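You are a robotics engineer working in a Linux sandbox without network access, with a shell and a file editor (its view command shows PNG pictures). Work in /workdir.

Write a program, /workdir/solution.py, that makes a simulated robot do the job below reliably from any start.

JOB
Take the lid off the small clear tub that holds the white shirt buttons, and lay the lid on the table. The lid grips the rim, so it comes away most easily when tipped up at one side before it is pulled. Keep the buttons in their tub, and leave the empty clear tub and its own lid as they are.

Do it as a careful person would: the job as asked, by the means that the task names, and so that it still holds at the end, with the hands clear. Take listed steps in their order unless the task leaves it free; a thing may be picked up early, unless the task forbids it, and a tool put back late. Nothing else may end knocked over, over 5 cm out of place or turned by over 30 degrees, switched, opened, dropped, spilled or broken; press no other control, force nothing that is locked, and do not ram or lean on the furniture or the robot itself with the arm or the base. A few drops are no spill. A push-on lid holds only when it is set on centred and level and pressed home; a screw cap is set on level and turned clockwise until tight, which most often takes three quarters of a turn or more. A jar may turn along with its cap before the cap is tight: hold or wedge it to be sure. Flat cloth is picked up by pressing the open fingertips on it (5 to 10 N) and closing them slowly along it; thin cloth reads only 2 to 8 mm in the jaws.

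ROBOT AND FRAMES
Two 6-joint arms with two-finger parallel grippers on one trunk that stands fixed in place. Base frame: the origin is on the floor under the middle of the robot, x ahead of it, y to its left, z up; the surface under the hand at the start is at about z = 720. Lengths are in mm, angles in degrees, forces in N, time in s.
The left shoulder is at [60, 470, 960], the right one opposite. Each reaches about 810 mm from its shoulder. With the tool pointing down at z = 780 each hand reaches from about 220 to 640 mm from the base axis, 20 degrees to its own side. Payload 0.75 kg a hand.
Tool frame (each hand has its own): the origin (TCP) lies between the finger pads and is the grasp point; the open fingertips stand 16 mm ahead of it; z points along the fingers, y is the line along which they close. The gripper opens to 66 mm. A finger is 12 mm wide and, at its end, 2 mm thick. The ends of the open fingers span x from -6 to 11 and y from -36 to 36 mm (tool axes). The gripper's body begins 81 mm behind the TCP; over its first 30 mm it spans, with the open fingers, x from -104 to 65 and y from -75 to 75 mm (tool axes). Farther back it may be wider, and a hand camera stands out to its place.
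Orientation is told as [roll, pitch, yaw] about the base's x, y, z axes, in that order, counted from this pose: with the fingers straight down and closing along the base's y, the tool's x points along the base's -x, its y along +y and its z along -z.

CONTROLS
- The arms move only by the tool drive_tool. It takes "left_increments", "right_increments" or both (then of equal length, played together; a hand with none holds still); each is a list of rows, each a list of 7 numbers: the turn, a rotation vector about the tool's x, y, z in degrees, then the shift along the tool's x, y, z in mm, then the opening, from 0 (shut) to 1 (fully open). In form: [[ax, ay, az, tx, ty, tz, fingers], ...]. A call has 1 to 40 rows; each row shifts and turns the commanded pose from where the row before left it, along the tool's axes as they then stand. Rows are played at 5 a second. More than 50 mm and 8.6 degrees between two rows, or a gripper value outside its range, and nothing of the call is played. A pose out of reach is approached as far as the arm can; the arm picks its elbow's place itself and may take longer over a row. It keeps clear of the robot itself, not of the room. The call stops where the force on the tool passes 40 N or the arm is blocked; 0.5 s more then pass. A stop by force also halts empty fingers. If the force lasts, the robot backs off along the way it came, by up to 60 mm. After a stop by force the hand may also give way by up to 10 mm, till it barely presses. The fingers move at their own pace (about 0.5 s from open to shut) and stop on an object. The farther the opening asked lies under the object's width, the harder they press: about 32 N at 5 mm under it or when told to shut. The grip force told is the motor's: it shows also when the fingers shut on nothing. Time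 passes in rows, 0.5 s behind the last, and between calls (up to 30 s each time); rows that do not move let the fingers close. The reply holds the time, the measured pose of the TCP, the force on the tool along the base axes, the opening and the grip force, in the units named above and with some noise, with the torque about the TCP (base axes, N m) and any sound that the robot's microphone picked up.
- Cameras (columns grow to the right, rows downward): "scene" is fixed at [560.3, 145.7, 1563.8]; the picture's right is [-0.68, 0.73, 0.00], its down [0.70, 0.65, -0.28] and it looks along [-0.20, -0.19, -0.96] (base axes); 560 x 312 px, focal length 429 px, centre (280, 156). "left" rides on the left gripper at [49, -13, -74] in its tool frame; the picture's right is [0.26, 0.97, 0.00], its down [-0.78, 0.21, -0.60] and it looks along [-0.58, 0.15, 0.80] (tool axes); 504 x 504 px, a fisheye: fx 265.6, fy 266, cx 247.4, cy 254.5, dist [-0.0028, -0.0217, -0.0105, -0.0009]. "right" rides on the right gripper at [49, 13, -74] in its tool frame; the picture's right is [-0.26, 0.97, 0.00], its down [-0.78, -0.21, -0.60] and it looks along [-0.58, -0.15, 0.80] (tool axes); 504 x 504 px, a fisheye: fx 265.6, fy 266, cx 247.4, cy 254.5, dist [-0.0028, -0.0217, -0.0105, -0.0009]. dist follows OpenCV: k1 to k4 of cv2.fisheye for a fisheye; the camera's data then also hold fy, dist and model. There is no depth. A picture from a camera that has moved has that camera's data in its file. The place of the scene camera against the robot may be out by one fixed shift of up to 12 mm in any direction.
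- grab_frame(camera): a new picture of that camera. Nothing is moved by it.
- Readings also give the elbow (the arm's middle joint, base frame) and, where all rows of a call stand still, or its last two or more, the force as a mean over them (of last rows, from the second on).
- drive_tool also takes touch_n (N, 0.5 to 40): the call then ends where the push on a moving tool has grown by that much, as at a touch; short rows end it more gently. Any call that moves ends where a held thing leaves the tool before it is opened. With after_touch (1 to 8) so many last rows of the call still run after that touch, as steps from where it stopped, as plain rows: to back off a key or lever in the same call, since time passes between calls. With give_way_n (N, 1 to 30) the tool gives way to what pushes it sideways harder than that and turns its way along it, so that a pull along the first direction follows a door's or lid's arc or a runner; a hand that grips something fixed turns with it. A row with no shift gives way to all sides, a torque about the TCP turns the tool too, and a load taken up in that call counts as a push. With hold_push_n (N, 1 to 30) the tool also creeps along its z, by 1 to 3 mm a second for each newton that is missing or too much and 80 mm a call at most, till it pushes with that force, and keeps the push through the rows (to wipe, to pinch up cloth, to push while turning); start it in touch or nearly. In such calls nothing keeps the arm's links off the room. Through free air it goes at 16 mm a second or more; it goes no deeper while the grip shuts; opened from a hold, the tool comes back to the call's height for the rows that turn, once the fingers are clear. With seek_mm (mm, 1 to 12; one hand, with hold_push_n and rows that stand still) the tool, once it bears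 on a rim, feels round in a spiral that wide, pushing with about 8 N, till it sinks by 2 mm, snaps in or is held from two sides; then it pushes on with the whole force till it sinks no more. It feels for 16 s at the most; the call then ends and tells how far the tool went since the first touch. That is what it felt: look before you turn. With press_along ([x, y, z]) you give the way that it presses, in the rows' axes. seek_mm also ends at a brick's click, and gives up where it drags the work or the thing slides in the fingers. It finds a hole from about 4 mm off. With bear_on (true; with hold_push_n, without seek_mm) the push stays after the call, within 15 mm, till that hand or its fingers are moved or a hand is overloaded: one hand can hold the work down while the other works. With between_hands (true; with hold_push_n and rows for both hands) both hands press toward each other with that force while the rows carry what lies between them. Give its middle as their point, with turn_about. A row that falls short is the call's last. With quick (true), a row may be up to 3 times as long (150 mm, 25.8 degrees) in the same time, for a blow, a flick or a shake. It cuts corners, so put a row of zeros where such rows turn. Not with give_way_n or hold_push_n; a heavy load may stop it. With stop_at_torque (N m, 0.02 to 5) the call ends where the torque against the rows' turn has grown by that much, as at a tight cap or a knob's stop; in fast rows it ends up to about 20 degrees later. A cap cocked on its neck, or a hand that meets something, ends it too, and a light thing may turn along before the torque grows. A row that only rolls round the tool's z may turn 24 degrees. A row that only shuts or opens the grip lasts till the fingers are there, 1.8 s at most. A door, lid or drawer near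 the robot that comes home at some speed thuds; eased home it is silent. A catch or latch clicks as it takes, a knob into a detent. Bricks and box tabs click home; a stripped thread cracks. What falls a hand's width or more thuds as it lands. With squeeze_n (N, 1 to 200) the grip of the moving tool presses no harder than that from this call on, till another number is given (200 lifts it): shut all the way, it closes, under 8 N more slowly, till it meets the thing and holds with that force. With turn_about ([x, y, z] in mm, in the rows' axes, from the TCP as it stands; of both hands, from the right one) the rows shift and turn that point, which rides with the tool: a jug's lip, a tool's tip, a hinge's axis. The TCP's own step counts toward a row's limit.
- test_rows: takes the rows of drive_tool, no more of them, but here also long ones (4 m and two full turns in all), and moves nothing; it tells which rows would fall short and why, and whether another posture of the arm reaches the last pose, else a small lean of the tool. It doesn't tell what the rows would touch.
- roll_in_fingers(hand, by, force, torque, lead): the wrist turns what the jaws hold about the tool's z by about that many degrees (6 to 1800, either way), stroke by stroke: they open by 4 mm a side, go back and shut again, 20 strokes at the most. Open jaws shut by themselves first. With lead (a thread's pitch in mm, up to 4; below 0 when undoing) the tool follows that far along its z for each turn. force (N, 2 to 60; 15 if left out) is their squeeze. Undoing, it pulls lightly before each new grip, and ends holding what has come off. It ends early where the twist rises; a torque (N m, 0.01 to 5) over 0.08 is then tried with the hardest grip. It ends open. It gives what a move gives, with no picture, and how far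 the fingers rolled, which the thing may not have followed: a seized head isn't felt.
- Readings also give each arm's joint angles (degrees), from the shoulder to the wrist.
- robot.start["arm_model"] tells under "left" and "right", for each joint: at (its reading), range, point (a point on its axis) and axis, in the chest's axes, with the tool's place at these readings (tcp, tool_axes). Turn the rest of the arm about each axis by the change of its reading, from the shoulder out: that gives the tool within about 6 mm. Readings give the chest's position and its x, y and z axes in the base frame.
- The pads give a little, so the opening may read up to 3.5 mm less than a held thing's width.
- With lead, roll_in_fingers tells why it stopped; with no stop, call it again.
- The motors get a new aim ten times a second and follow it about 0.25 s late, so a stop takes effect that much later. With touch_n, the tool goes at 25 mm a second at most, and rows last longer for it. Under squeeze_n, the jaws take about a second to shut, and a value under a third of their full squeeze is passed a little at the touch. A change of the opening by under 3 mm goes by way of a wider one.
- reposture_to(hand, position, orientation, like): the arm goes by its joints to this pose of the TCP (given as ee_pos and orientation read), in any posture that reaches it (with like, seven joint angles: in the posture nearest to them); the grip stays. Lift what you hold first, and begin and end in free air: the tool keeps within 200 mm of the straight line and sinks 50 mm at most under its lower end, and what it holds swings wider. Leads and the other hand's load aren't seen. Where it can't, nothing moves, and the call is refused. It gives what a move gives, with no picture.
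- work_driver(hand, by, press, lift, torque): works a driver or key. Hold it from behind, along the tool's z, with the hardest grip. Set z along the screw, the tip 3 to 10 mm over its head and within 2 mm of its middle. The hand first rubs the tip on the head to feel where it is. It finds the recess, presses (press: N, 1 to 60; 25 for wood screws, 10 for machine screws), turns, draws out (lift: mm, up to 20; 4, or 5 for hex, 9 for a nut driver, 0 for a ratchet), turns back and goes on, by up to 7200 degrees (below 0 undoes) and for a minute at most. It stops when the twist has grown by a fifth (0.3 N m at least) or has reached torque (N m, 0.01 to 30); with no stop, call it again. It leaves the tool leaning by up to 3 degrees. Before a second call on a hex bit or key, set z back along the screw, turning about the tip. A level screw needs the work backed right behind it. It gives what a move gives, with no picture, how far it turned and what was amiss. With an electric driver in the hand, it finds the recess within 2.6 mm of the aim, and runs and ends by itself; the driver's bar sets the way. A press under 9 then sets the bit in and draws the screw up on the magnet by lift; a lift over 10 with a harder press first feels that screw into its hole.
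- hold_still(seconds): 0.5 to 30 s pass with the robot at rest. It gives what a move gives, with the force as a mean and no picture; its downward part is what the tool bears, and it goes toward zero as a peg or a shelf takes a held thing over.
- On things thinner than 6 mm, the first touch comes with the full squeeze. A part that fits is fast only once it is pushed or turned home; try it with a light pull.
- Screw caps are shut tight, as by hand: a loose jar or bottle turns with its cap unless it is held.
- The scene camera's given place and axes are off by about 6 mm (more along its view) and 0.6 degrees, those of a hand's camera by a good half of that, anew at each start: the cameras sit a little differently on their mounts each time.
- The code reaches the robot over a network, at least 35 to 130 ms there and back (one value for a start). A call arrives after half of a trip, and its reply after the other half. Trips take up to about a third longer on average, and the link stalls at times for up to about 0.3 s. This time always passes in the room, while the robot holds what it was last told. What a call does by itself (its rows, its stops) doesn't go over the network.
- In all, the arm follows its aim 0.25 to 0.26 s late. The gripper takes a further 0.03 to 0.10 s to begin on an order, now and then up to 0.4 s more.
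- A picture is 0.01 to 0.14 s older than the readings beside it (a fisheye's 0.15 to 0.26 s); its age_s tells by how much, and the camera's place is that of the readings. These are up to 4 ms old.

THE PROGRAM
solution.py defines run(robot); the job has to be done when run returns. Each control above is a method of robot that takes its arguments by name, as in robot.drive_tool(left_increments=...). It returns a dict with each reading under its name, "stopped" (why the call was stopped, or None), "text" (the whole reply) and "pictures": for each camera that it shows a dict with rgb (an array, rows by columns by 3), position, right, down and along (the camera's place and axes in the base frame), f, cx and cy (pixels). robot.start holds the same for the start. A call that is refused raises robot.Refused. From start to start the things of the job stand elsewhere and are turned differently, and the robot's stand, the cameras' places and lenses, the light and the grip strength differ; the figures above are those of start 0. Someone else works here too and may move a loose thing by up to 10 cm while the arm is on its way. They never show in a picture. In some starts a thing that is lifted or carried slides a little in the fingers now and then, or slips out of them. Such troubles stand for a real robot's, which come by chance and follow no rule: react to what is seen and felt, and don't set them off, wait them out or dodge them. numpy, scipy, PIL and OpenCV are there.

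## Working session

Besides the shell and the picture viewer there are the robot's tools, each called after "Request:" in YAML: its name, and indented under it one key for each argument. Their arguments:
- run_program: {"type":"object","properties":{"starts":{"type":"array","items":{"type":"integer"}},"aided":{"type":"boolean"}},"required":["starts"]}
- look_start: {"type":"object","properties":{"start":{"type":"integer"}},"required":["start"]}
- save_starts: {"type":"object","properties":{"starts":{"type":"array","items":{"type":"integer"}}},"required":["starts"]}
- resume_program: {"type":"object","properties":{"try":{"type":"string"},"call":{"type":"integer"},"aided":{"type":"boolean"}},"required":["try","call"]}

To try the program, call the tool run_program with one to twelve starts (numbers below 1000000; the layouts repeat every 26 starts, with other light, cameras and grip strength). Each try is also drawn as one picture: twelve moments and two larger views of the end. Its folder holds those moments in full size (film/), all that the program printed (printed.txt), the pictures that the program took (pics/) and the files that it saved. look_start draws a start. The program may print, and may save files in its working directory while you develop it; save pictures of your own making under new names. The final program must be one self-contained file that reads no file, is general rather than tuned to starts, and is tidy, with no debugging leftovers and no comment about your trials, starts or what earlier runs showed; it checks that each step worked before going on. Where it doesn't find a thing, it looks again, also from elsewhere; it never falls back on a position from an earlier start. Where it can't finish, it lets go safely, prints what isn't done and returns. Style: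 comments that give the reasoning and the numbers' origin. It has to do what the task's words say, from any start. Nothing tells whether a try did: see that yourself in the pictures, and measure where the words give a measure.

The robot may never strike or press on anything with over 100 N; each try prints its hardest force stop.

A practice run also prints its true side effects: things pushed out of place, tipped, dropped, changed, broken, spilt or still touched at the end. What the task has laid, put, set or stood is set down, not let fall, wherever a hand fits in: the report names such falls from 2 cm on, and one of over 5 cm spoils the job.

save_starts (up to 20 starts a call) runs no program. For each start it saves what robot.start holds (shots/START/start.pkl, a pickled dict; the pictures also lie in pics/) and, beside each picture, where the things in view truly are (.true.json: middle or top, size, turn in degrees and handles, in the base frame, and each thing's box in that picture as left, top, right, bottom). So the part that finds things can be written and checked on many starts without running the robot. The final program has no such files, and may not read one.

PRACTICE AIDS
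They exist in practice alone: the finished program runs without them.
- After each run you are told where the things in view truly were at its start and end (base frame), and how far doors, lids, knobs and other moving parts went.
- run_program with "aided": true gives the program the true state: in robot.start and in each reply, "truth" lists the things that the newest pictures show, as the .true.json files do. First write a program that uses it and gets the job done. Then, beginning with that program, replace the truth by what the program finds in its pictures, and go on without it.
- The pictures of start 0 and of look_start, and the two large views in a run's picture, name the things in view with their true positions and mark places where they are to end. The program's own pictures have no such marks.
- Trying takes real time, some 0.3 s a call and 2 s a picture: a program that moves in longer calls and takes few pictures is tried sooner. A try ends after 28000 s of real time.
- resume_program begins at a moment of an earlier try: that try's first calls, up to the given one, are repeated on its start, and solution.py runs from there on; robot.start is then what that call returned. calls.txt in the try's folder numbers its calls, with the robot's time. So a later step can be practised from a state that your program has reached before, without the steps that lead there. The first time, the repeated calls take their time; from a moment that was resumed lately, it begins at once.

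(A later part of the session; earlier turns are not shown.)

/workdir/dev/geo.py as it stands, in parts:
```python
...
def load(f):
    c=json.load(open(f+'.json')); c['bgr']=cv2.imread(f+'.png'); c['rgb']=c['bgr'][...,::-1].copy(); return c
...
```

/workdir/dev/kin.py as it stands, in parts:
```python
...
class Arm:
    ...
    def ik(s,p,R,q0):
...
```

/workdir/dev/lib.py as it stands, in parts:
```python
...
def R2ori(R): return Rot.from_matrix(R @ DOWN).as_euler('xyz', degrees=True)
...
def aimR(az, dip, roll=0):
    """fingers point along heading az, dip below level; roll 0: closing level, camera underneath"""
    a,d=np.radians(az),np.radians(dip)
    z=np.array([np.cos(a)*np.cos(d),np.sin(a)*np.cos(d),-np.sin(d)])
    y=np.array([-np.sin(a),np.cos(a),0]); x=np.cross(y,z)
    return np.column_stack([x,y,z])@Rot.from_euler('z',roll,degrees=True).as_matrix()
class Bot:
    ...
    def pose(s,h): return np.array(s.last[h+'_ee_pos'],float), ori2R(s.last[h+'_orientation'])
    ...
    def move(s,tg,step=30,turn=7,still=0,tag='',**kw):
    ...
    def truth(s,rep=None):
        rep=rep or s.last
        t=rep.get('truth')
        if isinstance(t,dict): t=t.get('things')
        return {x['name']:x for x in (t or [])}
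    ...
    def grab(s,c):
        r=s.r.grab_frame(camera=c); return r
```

View /workdir/pics/a.png

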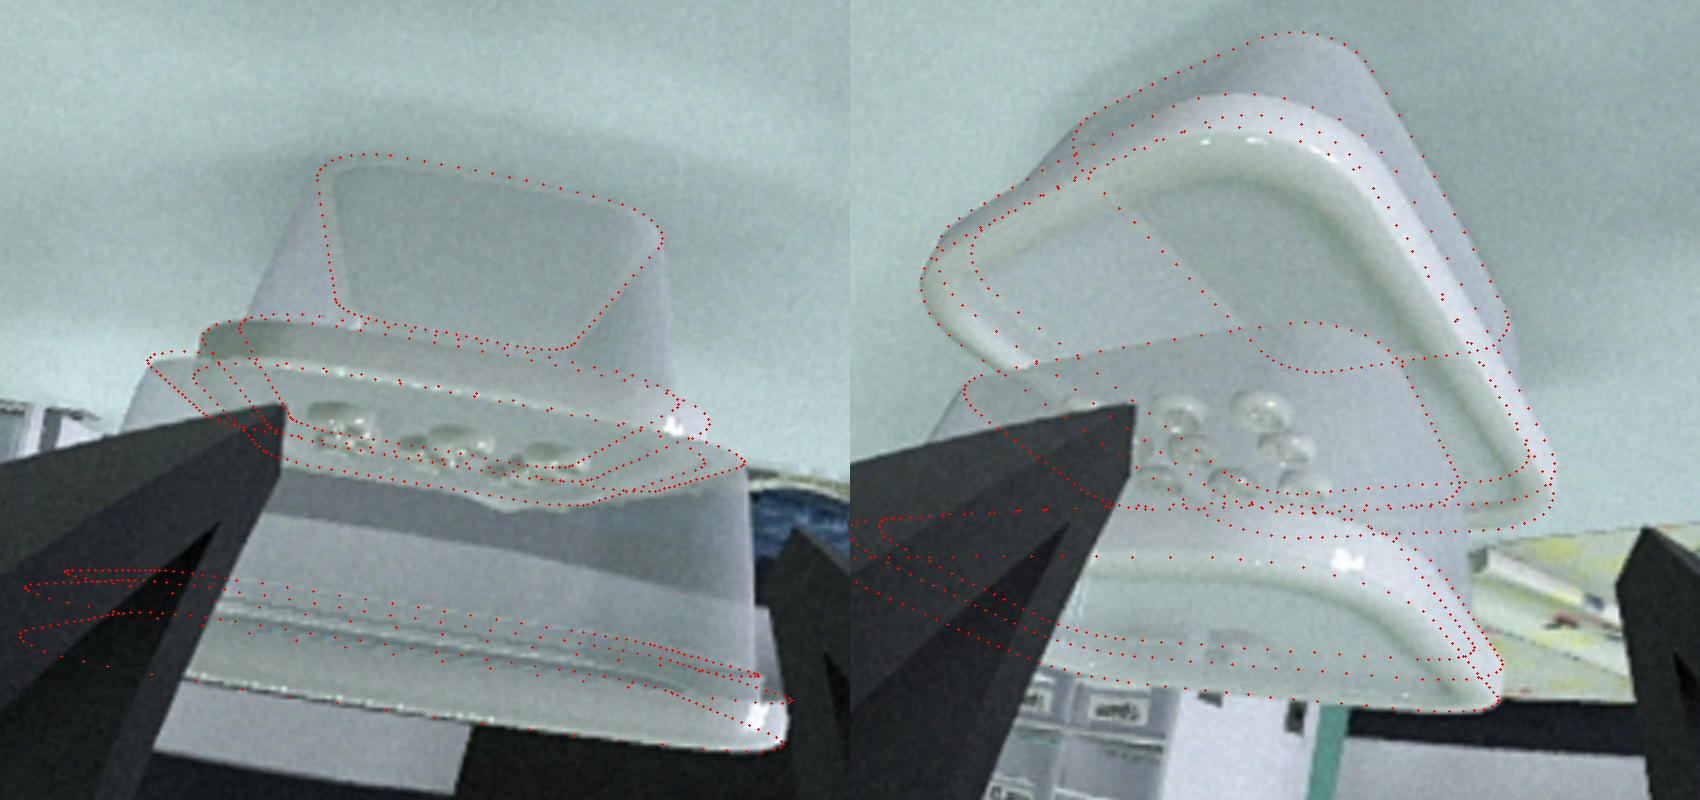

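```bash
cd /workdir; cat > /tmp/d.py <<'E'
import sys; sys.path.insert(0,'dev')
from kin import *; from lib import *
st=pickle.load(open('shots/0/start.pkl','rb'))
A={h:Arm(st['arm_model'][h]) for h in ('left','right')}
def sols(h,tip,R):
    out=[]
    for q5 in (-120,-40,40,120):
      for q6 in (-50,50):
        for q7 in (-90,90):
            q,e=A[h].ik(tip-16*R[:,2],R,[40,40,0,80,q5,q6,q7])
            if e<1 and not any(np.abs(q-o).max()<3 for o in out): out.append(q)
    return [list(np.round(o).astype(int).tolist()) for o in out]
for y in (79,29):
  for dip in (20,35,55):
    for roll in (0,180): print('L',y,dip,roll,sols('left',np.array([560,y+38,772]),aimR(-90,dip,roll)))
  for az in (0,10,20,30,45,60,75,90):
    a=np.radians(az); tip=np.array([560-23-16*np.cos(a),y-38-16*np.sin(a),800])
    for roll in (90,-90): print('R',y,az,roll,np.round(aimR(az,18,roll)[:,0],1),sols('right',tip,aimR(az,18,roll)))
E
python3 /tmp/d.py; head -c 1500 runs/004_start0/printed.txt; grep -n -A22 '^time' runs/004_start0/printed.txt | head -40
```

```text
L 79 20 0 [[17, 63, 0, 67, -95, -65, 53], [17, 63, 0, 67, 85, 65, -127]]
L 79 20 180 [[17, 63, 0, 67, -95, -65, -127], [17, 63, 0, 67, 85, 65, 53]]
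L 79 35 0 [[19, 58, 0, 68, -112, -56, 67], [19, 58, 0, 68, 68, 56, -113]]
L 79 35 180 [[19, 58, 0, 68, -112, -56, -113], [19, 58, 0, 68, 68, 56, 67]]
L 79 55 0 [[25, 55, 0, 61, -140, -55, 94], [25, 55, 0, 61, 40, 55, -86]]
L 79 55 180 [[25, 55, 0, 61, -140, -55, -86], [25, 55, 0, 61, 40, 55, 94]]
R 79 0 90 [-0.  1. -0.] []
R 79 0 -90 [-0. -1. -0.] []
R 79 10 90 [-0.2  1.  -0. ] [[61, 63, 0, 62, 83, -48, 32], [61, 63, 0, 62, -97, 48, -148]]
R 79 10 -90 [ 0.2 -1.  -0. ] [[61, 63, 0, 62, 83, -48, -148], [61, 63, 0, 62, -97, 48, 32]]
R 79 20 90 [-0.3  0.9 -0. ] [[58, 59, 0, 73, -114, 40, -136], [58, 59, 0, 73, 66, -40, 44]]
R 79 20 -90 [ 0.3 -0.9 -0. ] [[58, 59, 0, 73, 66, -40, -136], [58, 59, 0, 73, -114, 40, 44]]
R 79 30 90 [-0.5  0.9 -0. ] [[55, 56, 0, 80, -135, 34, -121], [55, 56, 0, 80, 45, -34, 59]]
R 79 30 -90 [ 0.5 -0.9 -0. ] [[55, 56, 0, 80, 45, -34, -121], [55, 56, 0, 80, -135, 34, 59]]
R 79 45 90 [-0.7  0.7 -0. ] [[48, 54, 0, 84, 5, -30, 86], [48, 54, 0, 84, -175, 30, -94]]
R 79 45 -90 [ 0.7 -0.7 -0. ] [[48, 54, 0, 84, 6, -30, -94], [48, 54, 0, 84, -174, 30, 86]]
R 79 60 90 [-0.9  0.5 -0. ] [[41, 55, 0, 82, -35, -32, 115], [41, 55, 0, 82, 145, 32, -65]]
R 79 60 -90 [ 0.9 -0.5 -0. ] [[41, 55, 0, 82, -35, -32, -66], [41, 55, 0, 82, 145, 32, 114]]
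R 79 75 90 [-1.   0.3 -0. ] [[35, 59, 0, 72, -68, -41, 137], [35, 59, 0, 72, 112, 41, -43]]
R 79 75 -90 [ 1.  -0.3 -0. ] [[35, 59, 0, 72, -68, -41, -43], [35, 59, 0, 72, 112, 41, 137]]
R 79 90 90 [-1. -0. -0.] [[31, 68, 0, 53, -91, -54, 155], [31, 68, 0, 53, 89, 54, -25]]
R 79 90 -90 [ 1. -0. -0.] [[31, 68, 0, 53, -91, -54, -25], [31, 68, 0, 53, 89, 54, 155]]
L 29 20 0 [[22, 66, 0, 61, -94, -61, 58], [22, 66, 0, 61, 86, 61, -122]]
L 29 20 180 [[22, 66, 0, 61, -94, -61, -122], [22, 66, 0, 61, 86, 61, 58]]
L 29 35 0 [[24, 61, 0, 60, -113, -54, 74], [24, 61, 0, 60, 67, 54, -106]]
L 29 35 180 [[24, 61, 0, 60, -113, -54, -106], [24, 61, 0, 60, 67, 54, 74]]
L 29 55 0 [[29, 61, 0, 49, -143, -57, 102], [29, 61, 0, 49, 37, 57, -78]]
L 29 55 180 [[29, 61, 0, 49, -143, -57, -78], [29, 61, 0, 49, 37, 57, 102]]
R 29 0 90 [-0.  1. -0.] [[61, 61, 0, 67, 87, -56, 34], [61, 61, 0, 67, -93, 56, -146]]
R 29 0 -90 [-0. -1. -0.] [[61, 61, 0, 67, 87, -56, -146], [61, 61, 0, 67, -93, 56, 34]]
R 29 10 90 [-0.2  1.  -0. ] [[58, 56, 0, 79, 73, -48, 44], [58, 56, 0, 79, -107, 48, -136]]
R 29 10 -90 [ 0.2 -1.  -0. ] [[58, 56, 0, 78, 73, -48, -136], [58, 56, 0, 78, -107, 48, 44]]
R 29 20 90 [-0.3  0.9 -0. ] [[55, 53, 0, 87, -126, 42, -124], [55, 53, 0, 87, 54, -42, 56]]
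R 29 20 -90 [ 0.3 -0.9 -0. ] [[55, 53, 0, 87, 55, -42, -124], [55, 53, 0, 87, -125, 42, 56]]
R 29 30 90 [-0.5  0.9 -0. ] [[51, 51, 0, 92, -147, 38, -110], [51, 51, 0, 92, 33, -38, 70]]
R 29 30 -90 [ 0.5 -0.9 -0. ] [[51, 51, 0, 92, 33, -38, -111], [51, 51, 0, 92, -147, 38, 69]]
R 29 45 90 [-0.7  0.7 -0. ] [[44, 49, 0, 95, -2, -36, 91]]
R 29 45 -90 [ 0.7 -0.7 -0. ] [[44, 49, 0, 95, -2, -36, -89]]
R 29 60 90 [-0.9  0.5 -0. ] [[36, 51, 0, 91, -38, -39, 113], [36, 51, 0, 91, 142, 39, -67]]
R 29 60 -90 [ 0.9 -0.5 -0. ] [[36, 51, 0, 91, -37, -39, -67], [36, 51, 0, 91, 143, 39, 113]]
R 29 75 90 [-1.   0.3 -0. ] [[31, 55, 0, 81, -68, -46, 132], [30, 55, 0, 81, 112, 46, -48]]
R 29 75 -90 [ 1.  -0.3 -0. ] [[31, 55, 0, 81, -67, -46, -48], [31, 55, 0, 81, 113, 46, 132]]
R 29 90 90 [-1. -0. -0.] [[27, 62, 0, 64, -90, -58, 147], [27, 62, 0, 64, 90, 58, -33]]
R 29 90 -90 [ 1. -0. -0.] [[27, 62, 0, 64, -89, -58, -33], [27, 62, 0, 64, 91, 58, 147]]
[{'name': 'shirt button tub', 'centre': [560.0, 79.0, 782.0], 'size': [80.0, 110.0, 40.0], 'yaw': 0.0, 'tilt': 0, 'foot_top_z': [762.0, 802.0]}, {'name': 'white table', 'top': [570.0, 165.0, 720.0], 'size': [1480.0, 840.0], 'yaw': -90.0}, {'name': 'shirt button tub lid', 'centre': [560.0, 79.0, 801.0], 'size': [86.0, 116.0, 7.0], 'yaw': 0.0, 'tilt': 0, 'foot_top_z': [797.0, 804.0]}, {'name': '12.5 mm flower button', 'centre': [506.0, 403.0, 730.0], 'size': [11.0, 12.0, 3.0], 'yaw': 52.0, 'tilt': 168, 'foot_top_z': [727.0, 733.0]}, {'name': '15 mm domed button', 'centre': [486.0, 411.0, 727.0], 'size': [15.0, 14.0, 3.0], 'yaw': -26.0, 'tilt': 147, 'foot_top_z': [721.0, 734.0]}, {'name': '15 mm domed button', 'centre': [499.0, 412.0, 729.0], 'size': [15.0, 14.0, 3.0], 'yaw': 84.0, 'tilt': 0, 'foot_top_z': [727.0, 731.0]}, {'name': '12.5 mm button',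 'centre': [508.0, 415.0, 730.0], 'size': [12.0, 12.0, 3.0], 'yaw': -54.0, 'tilt': 22, 'foot_top_z': [725.0, 735.0]}, {'name': '15 mm button', 'centre': [498.0, 424.0, 730.0], 'size': [15.0, 14.0, 3.0], 'yaw': 48.0, 'tilt': 168, 'foot_top_z': [727.0, 734.0]}, {'name': '10 mm button', 'centre': [486.0, 430.0, 728.0], 'size': [10.0, 10.0, 3.0], 'yaw': -159.0, 'tilt': 146, 'foot_top_z': [723.0, 733.0]}, {'name': '15 mm flower button', 'centre': [515.0, 426.0, 730.0], 'size': [14.0, 14.0, 3.0], 'yaw': 102.0, 'tilt': 162, 'foot_top_z': [726.0, 735.0]}, {'name': '12.5 mm flower button', 'centre': [486.0, 442.0, 728.0], 'size': [11.0, 12.0, 3:time: 1.8
4-left_ee_pos: [439.4, 83.7, 876.0]
5-left_orientation: [0.4, -29.8, 0.1]
6-left_force: [-10.3, 14.4, 1.6]
7-left_moment: [0.37, 0.19, 0.25]
8-left_opening: 66.1
9-left_grip_force: 0.0
10-left_joint angles: [54.2, 32.1, 0.0, 84.3, -32.0, 50.2, 72.3]
11-left_elbow: [183.0, 299.8, 1183.0]
12-right_ee_pos: [281.7, -65.8, 948.3]
13-right_orientation: [-0.7, 0.5, 0.1]
14-right_force: [2.9, 5.2, 2.5]
15-right_moment: [-0.24, 0.22, 0.0]
16-right_opening: 66.1
17-right_grip_force: 0.1
18-right_joint angles: [61.2, 22.8, 0.0, 79.8, 0.2, 78.2, 61.0]
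19-right_elbow: [143.0, -320.0, 1213.0]
20-left joints allow a turn about the tool's z of: [240.0, -100.0]
21-chest position: [0.0, -0.0, 960.1]
22-chest axes: [[1.0, 0.0, 0.0], [0.0, 1.0, 0.0], [0.0, 0.0, 1.0]]
23-dict_keys(['stopped', 'text', 'time', 'left_ee_pos', 'left_orientation', 'left_force', 'left_moment', 'left_opening', 'left_grip_force', 'left_joint angles', 'left_elbow', 'right_ee_pos', 'right_orientation', 'right_force', 'right_moment', 'right_opening', 'right_grip_force', 'right_joint angles', 'right_elbow', "left joints allow a turn about the tool's z of", 'chest position', 'chest axes', 'truth', 'pictures']) dict_keys([])
24-taken dict_keys(['stopped', 'text', 'taken', 'truth', 'pictures'])
25- left t 3.2 cmd [440.  79. 872.] err [0.  3.1 4. ] rot [ 0.3 -0.2  0.2] F [-8.1, 11.2, 2.4] open 66.1 0.2 q [54.3, 32.3, 0.0, 84.1, -32.5, 50.1, 72.6] None
```

```bash
cd /workdir; cat >> dev/lib.py <<'E'
    def repo(s,h,p,R,seed):
        a=Arm(s.r.start['arm_model'][h]) if 'arm_model' in s.r.start else ARMS[h]
        q,e=a.ik(np.array(p,float),R,seed)
        s.last=s.r.reposture_to(hand=h,position=[float(v) for v in p],orientation=[float(v) for v in R2ori(R)],like=[float(v) for v in q])
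        s.cmd[h]=(np.array(p,float),R); pp,RR=s.pose(h)
        print('repo',h,s.last['time'],np.round(q),round(e,1),'err',np.round(pp-p,1),np.round(Rot.from_matrix(RR@R.T).as_rotvec(degrees=True),1),s.last[h+'_joint angles'],s.last['stopped'])
E
cat > dev/e2.py <<'E'
def run(robot):
    b=Bot(robot)
    c=np.array(b.truth()['shirt button tub']['centre'])
    b.repo('left',c+[0,140,110],aimR(-90,65),[25,55,0,61,40,55,-86]); b.grab('left')
    print(robot.test_rows(left_increments=[[0,0,0,0,0,0,1]])['text'])
    print(robot.test_rows(left_increments=[[0,0,0,0,0,900,1]])['text'])
    b.repo('right',c+[-110,-125,130],aimR(45,20,-90),[48,54,0,84,6,-30,-94]); b.grab('right'); b.grab('scene')
    b.move({'left':(c+[0,100,70],aimR(-90,65),1)},still=1); b.grab('left')
    b.move({'left':(c+[0,105,30],aimR(-90,45),1)},still=1); b.grab('left')
    b.move({'left':(c+[0,100,0],aimR(-90,30),1)},still=1); b.grab('left')
    b.move({'right':(c+[-90,-105,70],aimR(45,20,-90),1)},still=1); b.grab('right')
    b.move({'right':(c+[-75,-90,25],aimR(45,20,-90),1)},still=1); b.grab('right')
    b.move({'right':(c+[-100,-60,25],aimR(20,20,-90),1)},still=1); b.grab('right'); b.grab('left'); b.grab('scene')
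    b.move({'right':(None,None,0.4)},still=3); b.grab('right')
    for h,t in (('left',c+[0,100,0]),('right',c+[-100,-60,25])):
        for i in range(5):
            b.move({h:(b.cmd[h][0]+(t-b.pose(h)[0]),None,None)}); print('   ->',np.round(b.pose(h)[0]-t,1))
    for d in ([0,0,2],[0,0,-2],[2,0,0],[-2,0,0],[0,2,0],[0,-2,0]):
        for i in range(6): b.move({'left':(b.cmd['left'][0]+d,None,None)}); print('   ->',np.round(b.pose('left')[0]-c,1))
        b.grab('left')
    b.move({'right':(c+[-40,-130,25],aimR(80,20,-90),1)},still=1); b.grab('right')
E
cat dev/kin.py dev/lib.py dev/e2.py > solution.py
```

```text
(no output)
```

Request:
run_program:
  starts: [0,2,3]
  aided: true

```text
start 0: the program ran to its end; ended at 60 s after 77 calls; force stops 0; side effects: none; picture: runs/005_start0/film.png
truly, at the start (base frame, mm): shirt button tub middle [560.0, 79.0, 782.0], turned 0.0 degrees; white table top [570.0, 165.0, 720.0], turned -90.0 degrees; shirt button tub lid middle [560.0, 79.0, 801.0], turned 0.0 degrees; 12.5 mm flower button middle [506.0, 403.0, 730.0], turned 52.0 degrees; 15 mm domed button middle [486.0, 411.0, 727.0], turned -26.0 degrees; 15 mm domed button middle [499.0, 412.0, 729.0], turned 84.0 degrees; 12.5 mm button middle [508.0, 415.0, 730.0], turned -54.0 degrees; 15 mm button middle [498.0, 424.0, 730.0], turned 48.0 degrees; 10 mm button middle [486.0, 430.0, 728.0], turned -159.0 degrees; 15 mm flower button middle [515.0, 426.0, 730.0], turned 102.0 degrees; 12.5 mm flower button middle [486.0, 442.0, 728.0], turned -63.0 degrees; sorting tub lid middle [590.0, 80.0, 758.0], turned -90.0 degrees; 15 mm flower button middle [519.0, 437.0, 733.0], turned -81.0 degrees; 12.5 mm flower button middle [495.0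, 440.0, 726.0], turned 36.0 degrees; mixed button tub middle [543.0, 433.0, 745.0], turned -93.0 degrees; 12.5 mm domed button middle [504.0, 446.0, 730.0], turned 135.0 degrees
truly, at the end (base frame, mm): shirt button tub middle [560.0, 79.0, 782.0], turned 0.0 degrees; white table top [570.0, 165.0, 720.0], turned -90.0 degrees; 11 mm shirt button middle [562.0, 97.0, 766.0], turned 50.0 degrees; 11 mm shirt button middle [548.0, 98.0, 766.0], turned -6.0 degrees; 11 mm shirt button middle [576.0, 94.0, 766.0], turned 82.0 degrees; shirt button tub lid middle [560.0, 79.0, 801.0], turned 0.0 degrees; 11 mm shirt button middle [547.0, 82.0, 766.0], turned -8.0 degrees; 11 mm shirt button middle [573.0, 79.0, 766.0], turned 41.0 degrees; 11 mm shirt button middle [560.0, 77.0, 766.0], turned 58.0 degrees; sorting tub lid middle [590.0, 80.0, 758.0], turned -90.0 degrees; sorting tub middle [590.0, 80.0, 740.0], turned -90.0 degrees; 11 mm shirt button middle [557.0, 64.0, 766.0], turned 74.0 degrees; 11 mm shirt button middle [544.0, 63.0, 766.0], turned -4.0 degrees; 11 mm shirt button middle [572.0, 61.0, 766.0], turned 41.0 degrees; scale middle [383.0, -260.0, 729.0], turned -87.0 degrees; mixed button tub middle [543.0, 433.0, 745.0], turned -93.0 degrees
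truly, parts that move: scale tare button slides from 0 (shut) to 2 (open) mm: -0 at the start, -0 to -0 on the way, -0 at the end
.6 -2.5]
 left t 47.5 cmd [567.  177.7 804.1] err [ -7.8   1.3 -25.1] rot [ 0.8  2.5 -0.3] F [19.3, -4.8, -9.2] open 66.1 0.2 q [13.3, 57.7, 0.0, 71.4, 71.0, 62.8, -118.3] None
   -> [ -0.8 100.   -3. ]
 left t 48.3 cmd [567.  179.7 804.1] err [ -8.5   0.7 -26.3] rot [ 0.9  2.5 -0.2] F [19.2, -4.7, -10.3] open 66.1 0.1 q [13.2, 57.6, 0.0, 71.7, 71.0, 62.8, -118.6] None
   -> [ -1.5 101.4  -4.2]
 left t 49.1 cmd [567.  181.7 804.1] err [ -7.7   0.8 -26.3] rot [ 0.9  2.5 -0.1] F [17.1, -3.8, -10.4] open 66.1 0.0 q [13.0, 57.6, 0.0, 71.7, 71.0, 62.8, -118.6] None
   -> [ -0.7 103.5  -4.2]
 left t 50.0 cmd [567.  183.7 804.1] err [ -6.6   1.1 -26.4] rot [0.9 2.4 0. ] F [14.8, -4.9, -8.4] open 66.1 0.1 q [12.7, 57.6, 0.0, 71.8, 71.0, 62.8, -118.8] None
   -> [  0.4 105.8  -4.3]
 left t 50.8 cmd [567.  185.7 804.1] err [ -7.1   0.2 -26.9] rot [0.9 2.4 0. ] F [18.5, -5.3, -10.4] open 66.1 0.1 q [12.6, 57.6, 0.0, 71.9, 71.0, 62.9, -119.0] None
   -> [-1.000e-01  1.069e+02 -4.800e+00]
 left t 51.6 cmd [567.  187.7 804.1] err [ -7.4   0.4 -27.4] rot [0.9 2.5 0.1] F [18.4, -5.5, -10.7] open 66.1 0.0 q [12.4, 57.5, 0.0, 72.2, 71.0, 63.0, -119.2] None
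   -> [ -0.4 109.1  -5.3]
 left t 52.6 cmd [567.  185.7 804.1] err [ -7.6   2.5 -27.3] rot [0.9 2.5 0.1] F [15.8, -3.6, -9.2] open 66.1 0.0 q [12.4, 57.5, 0.0, 72.2, 71.0, 63.0, -119.2] None
   -> [ -0.6 109.2  -5.2]
 left t 53.5 cmd [567.  183.7 804.1] err [ -7.8   3.7 -27.2] rot [0.9 2.6 0. ] F [5.0, -0.8, -7.2] open 66.1 0.0 q [12.5, 57.5, 0.0, 72.3, 71.0, 63.0, -119.1] None
   -> [ -0.8 108.4  -5.1]
 left t 54.3 cmd [567.  181.7 804.1] err [ -8.8   3.3 -26.9] rot [ 0.9  2.7 -0.2] F [5.7, -0.3, -7.0] open 66.1 0.0 q [12.7, 57.4, 0.0, 72.3, 71.0, 63.0, -119.0] None
   -> [ -1.8 106.   -4.8]
 left t 55.2 cmd [567.  179.7 804.1] err [ -9.9   3.6 -26.7] rot [ 0.9  2.8 -0.1] F [-3.3, 1.3, -4.8] open 66.1 0.1 q [12.9, 57.4, 0.0, 72.2, 71.0, 63.0, -118.7] None
   -> [ -2.9 104.3  -4.6]
 left t 56.0 cmd [567.  177.7 804.1] err [-10.1   4.6 -26.6] rot [ 0.9  2.9 -0.2] F [-3.3, 2.2, -4.2] open 66.1 0.0 q [13.0, 57.4, 0.0, 72.2, 71.0, 63.0, -118.6] None
   -> [ -3.1 103.3  -4.5]
 left t 56.8 cmd [567.  175.7 804.1] err [ -9.4   4.2 -24.9] rot [ 0.9  2.7 -0.3] F [-7.4, 2.8, -2.5] open 66.1 0.2 q [13.3, 57.4, 0.0, 71.9, 71.0, 62.8, -118.4] None
   -> [ -2.4 100.9  -2.8]
 right t 59.6 cmd [520. -51. 807.] err [-5.2 -1.4 -9.3] rot [-1.   0.9 -0.2] F [-14.9, -7.4, 7.9] open 66.1 0.0 q [28.9, 54.0, 0.0, 82.8, -76.0, -48.5, -44.0] None

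start 2: the program ran to its end; ended at 59 s after 77 calls; force stops 0; side effects: none; picture: runs/005_start2/film.png
truly, at the start (base frame, mm): shirt button tub middle [560.0, 29.0, 782.0], turned 0.0 degrees; white table top [570.0, 115.0, 720.0], turned -90.0 degrees; shirt button tub lid middle [560.0, 29.0, 801.0], turned 0.0 degrees; 15 mm domed button middle [486.0, 361.0, 727.0], turned -26.0 degrees; 12.5 mm flower button middle [506.0, 353.0, 730.0], turned 52.0 degrees; 15 mm domed button middle [499.0, 362.0, 729.0], turned 84.0 degrees; 15 mm button middle [498.0, 374.0, 730.0], turned 48.0 degrees; 12.5 mm button middle [508.0, 365.0, 730.0], turned -54.0 degrees; 10 mm button middle [486.0, 380.0, 728.0], turned -159.0 degrees; 10 mm button middle [526.0, 355.0, 731.0], turned -140.0 degrees; 12.5 mm domed button middle [540.0, 355.0, 734.0], turned -161.0 degrees; 12.5 mm flower button middle [486.0, 392.0, 728.0], turned -63.0 degrees; 12.5 mm button middle [535.0, 353.0, 729.0], turned 42.0 degrees; 12.5 mm button middle [520.0, 366.0, 728.0], turned -97.0 degrees; 15 mm flower button middle [515.0, 376.0, 730.0], turned 102.0 degrees; 15 mm flower button middle [531.0, 373.0, 731.0], turned -61.0 degrees
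truly, at the end (base frame, mm): shirt button tub middle [560.0, 29.0, 782.0], turned 0.0 degrees; white table top [570.0, 115.0, 720.0], turned -90.0 degrees; 11 mm shirt button middle [548.0, 48.0, 766.0], turned -6.0 degrees; 11 mm shirt button middle [562.0, 47.0, 766.0], turned 50.0 degrees; 11 mm shirt button middle [576.0, 44.0, 766.0], turned 82.0 degrees; 11 mm shirt button middle [547.0, 32.0, 766.0], turned -8.0 degrees; 11 mm shirt button middle [573.0, 29.0, 766.0], turned 41.0 degrees; 11 mm shirt button middle [560.0, 27.0, 766.0], turned 58.0 degrees; shirt button tub lid middle [560.0, 29.0, 801.0], turned 0.0 degrees; sorting tub lid middle [590.0, 30.0, 758.0], turned -90.0 degrees; sorting tub middle [590.0, 30.0, 740.0], turned -90.0 degrees; 11 mm shirt button middle [557.0, 14.0, 766.0], turned 74.0 degrees; 11 mm shirt button middle [544.0, 13.0, 766.0], turned -4.0 degrees; 11 mm shirt button middle [572.0, 11.0, 766.0], turned 41.0 degrees; scale middle [538.0, -310.0, 729.0], turned -87.0 degrees; 15 mm button middle [598.0, 356.0, 729.0], turned 77.0 degrees
.6 102.6  -8.7]
 left t 47.0 cmd [564.6 129.8 796.8] err [ -7.4   2.1 -24.6] rot [ 0.9  2.2 -0.3] F [18.3, -5.2, -8.0] open 66.0 0.0 q [18.4, 60.4, 0.0, 66.9, 72.5, 59.4, -115.3] None
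   -> [ -2.8 102.9  -9.8]
 left t 47.8 cmd [564.6 131.8 796.8] err [ -7.6   1.1 -25.1] rot [ 0.9  2.2 -0.2] F [17.4, -6.7, -9.6] open 66.0 0.0 q [18.3, 60.4, 0.0, 67.0, 72.5, 59.4, -115.4] None
   -> [ -3.  103.9 -10.3]
 left t 48.6 cmd [564.6 133.8 796.8] err [ -7.1   1.  -25.8] rot [ 1.   2.3 -0.1] F [18.9, -7.2, -10.1] open 66.0 0.1 q [18.1, 60.3, 0.0, 67.3, 72.5, 59.4, -115.5] None
   -> [ -2.5 105.8 -11. ]
 left t 49.4 cmd [564.6 135.8 796.8] err [ -6.8   1.5 -26.3] rot [1.  2.3 0. ] F [18.5, -7.7, -9.2] open 66.0 0.1 q [17.8, 60.3, 0.0, 67.5, 72.5, 59.5, -115.8] None
   -> [ -2.2 108.3 -11.5]
 left t 50.4 cmd [564.6 137.8 796.8] err [ -7.8   1.5 -27.9] rot [ 1.   2.4 -0. ] F [18.0, -7.2, -10.0] open 66.0 0.2 q [17.7, 60.3, 0.0, 67.8, 72.5, 59.6, -116.0] None
   -> [ -3.2 110.3 -13.1]
 left t 51.2 cmd [564.6 139.8 796.8] err [ -7.    2.1 -27.8] rot [0.9 2.5 0.1] F [19.4, -7.4, -10.7] open 66.0 0.0 q [17.3, 60.2, 0.0, 68.0, 72.6, 59.8, -116.1] None
   -> [ -2.4 112.9 -13. ]
 left t 52.2 cmd [564.6 137.8 796.8] err [ -7.1   4.2 -27.6] rot [0.9 2.5 0.1] F [12.0, -3.7, -9.1] open 66.0 0.0 q [17.3, 60.2, 0.0, 68.0, 72.5, 59.8, -116.1] None
   -> [ -2.5 113.  -12.8]
 left t 53.0 cmd [564.6 135.8 796.8] err [ -7.7   5.1 -27.4] rot [ 0.9  2.5 -0.1] F [5.4, -1.1, -6.4] open 66.0 0.1 q [17.5, 60.2, 0.0, 68.0, 72.5, 59.8, -116.1] None
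   -> [ -3.1 111.9 -12.6]
 left t 53.8 cmd [564.6 133.8 796.8] err [ -8.9   4.9 -27.2] rot [ 1.   2.7 -0.2] F [-3.8, 2.4, -4.8] open 66.0 0.1 q [17.7, 60.2, 0.0, 67.9, 72.5, 59.8, -115.8] None
   -> [ -4.3 109.7 -12.4]
 left t 54.6 cmd [564.6 131.8 796.8] err [ -9.6   4.8 -26.8] rot [ 1.   2.8 -0.2] F [-6.1, 2.8, -3.1] open 66.0 0.0 q [18.0, 60.2, 0.0, 67.9, 72.5, 59.7, -115.5] None
   -> [ -5.  107.6 -12. ]
 left t 55.4 cmd [564.6 129.8 796.8] err [ -9.3   5.1 -26. ] rot [ 1.   2.6 -0.2] F [-8.1, 4.1, -2.5] open 66.0 0.0 q [18.1, 60.1, 0.0, 67.7, 72.5, 59.6, -115.5] None
   -> [ -4.7 105.9 -11.2]
 left t 56.2 cmd [564.6 127.8 796.8] err [ -8.    5.3 -24. ] rot [ 0.9  2.4 -0.3] F [-9.6, 4.5, -0.9] open 66.0 0.1 q [18.3, 60.1, 0.0, 67.3, 72.5, 59.5, -115.2] None
   -> [ -3.4 104.1  -9.2]
 right t 59.0 cmd [ 520. -101.  807.] err [-4.9 -1.1 -9.4] rot [-0.8  0.6  0. ] F [-13.0, -4.4, 8.1] open 66.0 0.1 q [23.5, 51.3, 0.0, 89.4, -77.6, -53.0, -48.1] None

start 3: the program ran to its end; ended at 60 s after 77 calls; force stops 0; side effects: none; picture: runs/005_start3/film.png
truly, at the start (base frame, mm): shirt button tub middle [560.0, 79.0, 782.0], turned 0.0 degrees; white table top [570.0, 165.0, 720.0], turned -90.0 degrees; shirt button tub lid middle [560.0, 79.0, 801.0], turned 0.0 degrees; 11 mm shirt button middle [562.0, 97.0, 766.0], turned 50.0 degrees; sorting tub lid middle [590.0, 80.0, 758.0], turned -90.0 degrees; 15 mm domed button middle [486.0, 411.0, 727.0], turned -26.0 degrees; 15 mm domed button middle [499.0, 412.0, 729.0], turned 84.0 degrees; sorting tub middle [590.0, 80.0, 740.0], turned -90.0 degrees; 12.5 mm button middle [508.0, 415.0, 730.0], turned -54.0 degrees; 12.5 mm domed button middle [540.0, 405.0, 734.0], turned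 -161.0 degrees; 15 mm button middle [498.0, 424.0, 730.0], turned 48.0 degrees; 15 mm flower button middle [515.0, 426.0, 730.0], turned 102.0 degrees; 15 mm domed button middle [547.0, 408.0, 732.0], turned 43.0 degrees; 15 mm flower button middle [561.0, 402.0, 732.0], turned -62.0 degrees; 15 mm flower button middle [531.0, 423.0, 731.0], turned -61.0 degrees; 12.5 mm flower button middle [486.0, 442.0, 728.0], turned -63.0 degrees
truly, at the end (base frame, mm): shirt button tub middle [560.0, 79.0, 782.0], turned 0.0 degrees; white table top [570.0, 165.0, 720.0], turned -90.0 degrees; 11 mm shirt button middle [562.0, 97.0, 766.0], turned 50.0 degrees; 11 mm shirt button middle [548.0, 98.0, 766.0], turned -6.0 degrees; 11 mm shirt button middle [576.0, 94.0, 766.0], turned 82.0 degrees; 11 mm shirt button middle [547.0, 82.0, 766.0], turned -8.0 degrees; 11 mm shirt button middle [573.0, 79.0, 766.0], turned 41.0 degrees; 11 mm shirt button middle [560.0, 77.0, 766.0], turned 58.0 degrees; sorting tub lid middle [590.0, 80.0, 758.0], turned -90.0 degrees; shirt button tub lid middle [560.0, 79.0, 801.0], turned 0.0 degrees; sorting tub middle [590.0, 80.0, 740.0], turned -90.0 degrees; 11 mm shirt button middle [557.0, 64.0, 766.0], turned 74.0 degrees; 11 mm shirt button middle [544.0, 63.0, 766.0], turned -4.0 degrees; 11 mm shirt button middle [572.0, 61.0, 766.0], turned 41.0 degrees; 15 mm button middle [586.0, 401.0, 729.0], turned 178.0 degrees; scale middle [611.0, -260.0, 729.0], turned -87.0 degrees
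ne
   -> [ -4.2 102.  -15.8]
 left t 47.2 cmd [561.9 180.5 788. ] err [ -8.    0.7 -23.3] rot [ 0.8  2.2 -0.3] F [14.5, -4.2, -7.8] open 65.9 0.1 q [13.2, 58.6, 0.0, 72.8, 72.2, 62.0, -121.2] None
   -> [ -6.1 102.2 -17.3]
 left t 48.0 cmd [561.9 182.5 788. ] err [ -8.4   0.3 -24.2] rot [ 0.9  2.3 -0.2] F [15.1, -4.6, -8.6] open 65.9 0.2 q [13.1, 58.6, 0.0, 73.0, 72.2, 62.0, -121.3] None
   -> [ -6.5 103.8 -18.2]
 left t 48.9 cmd [561.9 184.5 788. ] err [ -7.7   0.  -24. ] rot [0.8 2.3 0. ] F [13.1, -3.7, -7.8] open 65.9 0.1 q [12.9, 58.6, 0.0, 73.1, 72.2, 62.0, -121.4] None
   -> [ -5.8 105.5 -18. ]
 left t 49.7 cmd [561.9 186.5 788. ] err [ -7.1   0.6 -24.3] rot [0.8 2.3 0. ] F [14.3, -5.2, -9.2] open 65.9 0.0 q [12.6, 58.5, 0.0, 73.2, 72.2, 62.2, -121.5] None
   -> [ -5.2 108.1 -18.3]
 left t 50.5 cmd [561.9 188.5 788. ] err [ -7.    0.2 -23.9] rot [0.8 2.3 0.1] F [13.3, -3.1, -9.1] open 65.9 0.0 q [12.4, 58.5, 0.0, 73.2, 72.1, 62.3, -121.6] None
   -> [ -5.1 109.7 -17.9]
 left t 51.4 cmd [561.9 190.5 788. ] err [ -8.3   1.2 -25.6] rot [0.8 2.5 0.1] F [15.9, -5.6, -10.9] open 65.9 0.0 q [12.1, 58.5, 0.0, 73.7, 72.1, 62.4, -121.9] None
   -> [ -6.4 112.7 -19.6]
 left t 52.4 cmd [561.9 188.5 788. ] err [ -8.3   3.3 -25.4] rot [0.8 2.5 0.1] F [10.7, -2.0, -8.8] open 65.9 0.0 q [12.1, 58.5, 0.0, 73.7, 72.1, 62.5, -121.9] None
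   -> [ -6.4 112.8 -19.4]
 left t 53.2 cmd [561.9 186.5 788. ] err [ -8.9   3.5 -25.2] rot [ 0.8  2.5 -0.1] F [4.9, -0.4, -7.6] open 65.9 0.0 q [12.3, 58.4, 0.0, 73.7, 72.1, 62.5, -121.9] None
   -> [ -7.  111.  -19.2]
 left t 54.0 cmd [561.9 184.5 788. ] err [ -9.6   4.1 -24.8] rot [ 0.8  2.5 -0.2] F [-0.2, 0.5, -5.4] open 65.9 0.1 q [12.5, 58.4, 0.0, 73.7, 72.1, 62.5, -121.8] None
   -> [ -7.7 109.6 -18.8]
 left t 54.9 cmd [561.9 182.5 788. ] err [ -9.8   3.4 -24.1] rot [ 0.8  2.5 -0.2] F [-5.0, 2.7, -3.2] open 65.9 0.1 q [12.8, 58.4, 0.0, 73.5, 72.1, 62.4, -121.5] None
   -> [ -7.9 106.9 -18.1]
 left t 55.7 cmd [561.9 180.5 788. ] err [ -9.9   4.1 -24. ] rot [ 0.9  2.4 -0.3] F [3.1, 0.8, -4.9] open 65.9 0.0 q [12.9, 58.4, 0.0, 73.5, 72.1, 62.2, -121.5] None
   -> [ -8.  105.6 -18. ]
 left t 56.5 cmd [561.9 178.5 788. ] err [-10.    4.4 -24. ] rot [ 0.9  2.4 -0.4] F [0.9, 0.8, -4.2] open 65.9 0.1 q [13.1, 58.4, 0.0, 73.4, 72.2, 62.0, -121.5] None
   -> [ -8.1 103.9 -18. ]
 right t 59.3 cmd [520. -51. 807.] err [-5.1 -1.7 -9.6] rot [-1.1  0.7 -0.1] F [-15.4, -8.1, 7.9] open 65.9 0.1 q [28.9, 54.0, 0.0, 82.8, -76.2, -48.4, -44.0] None
```

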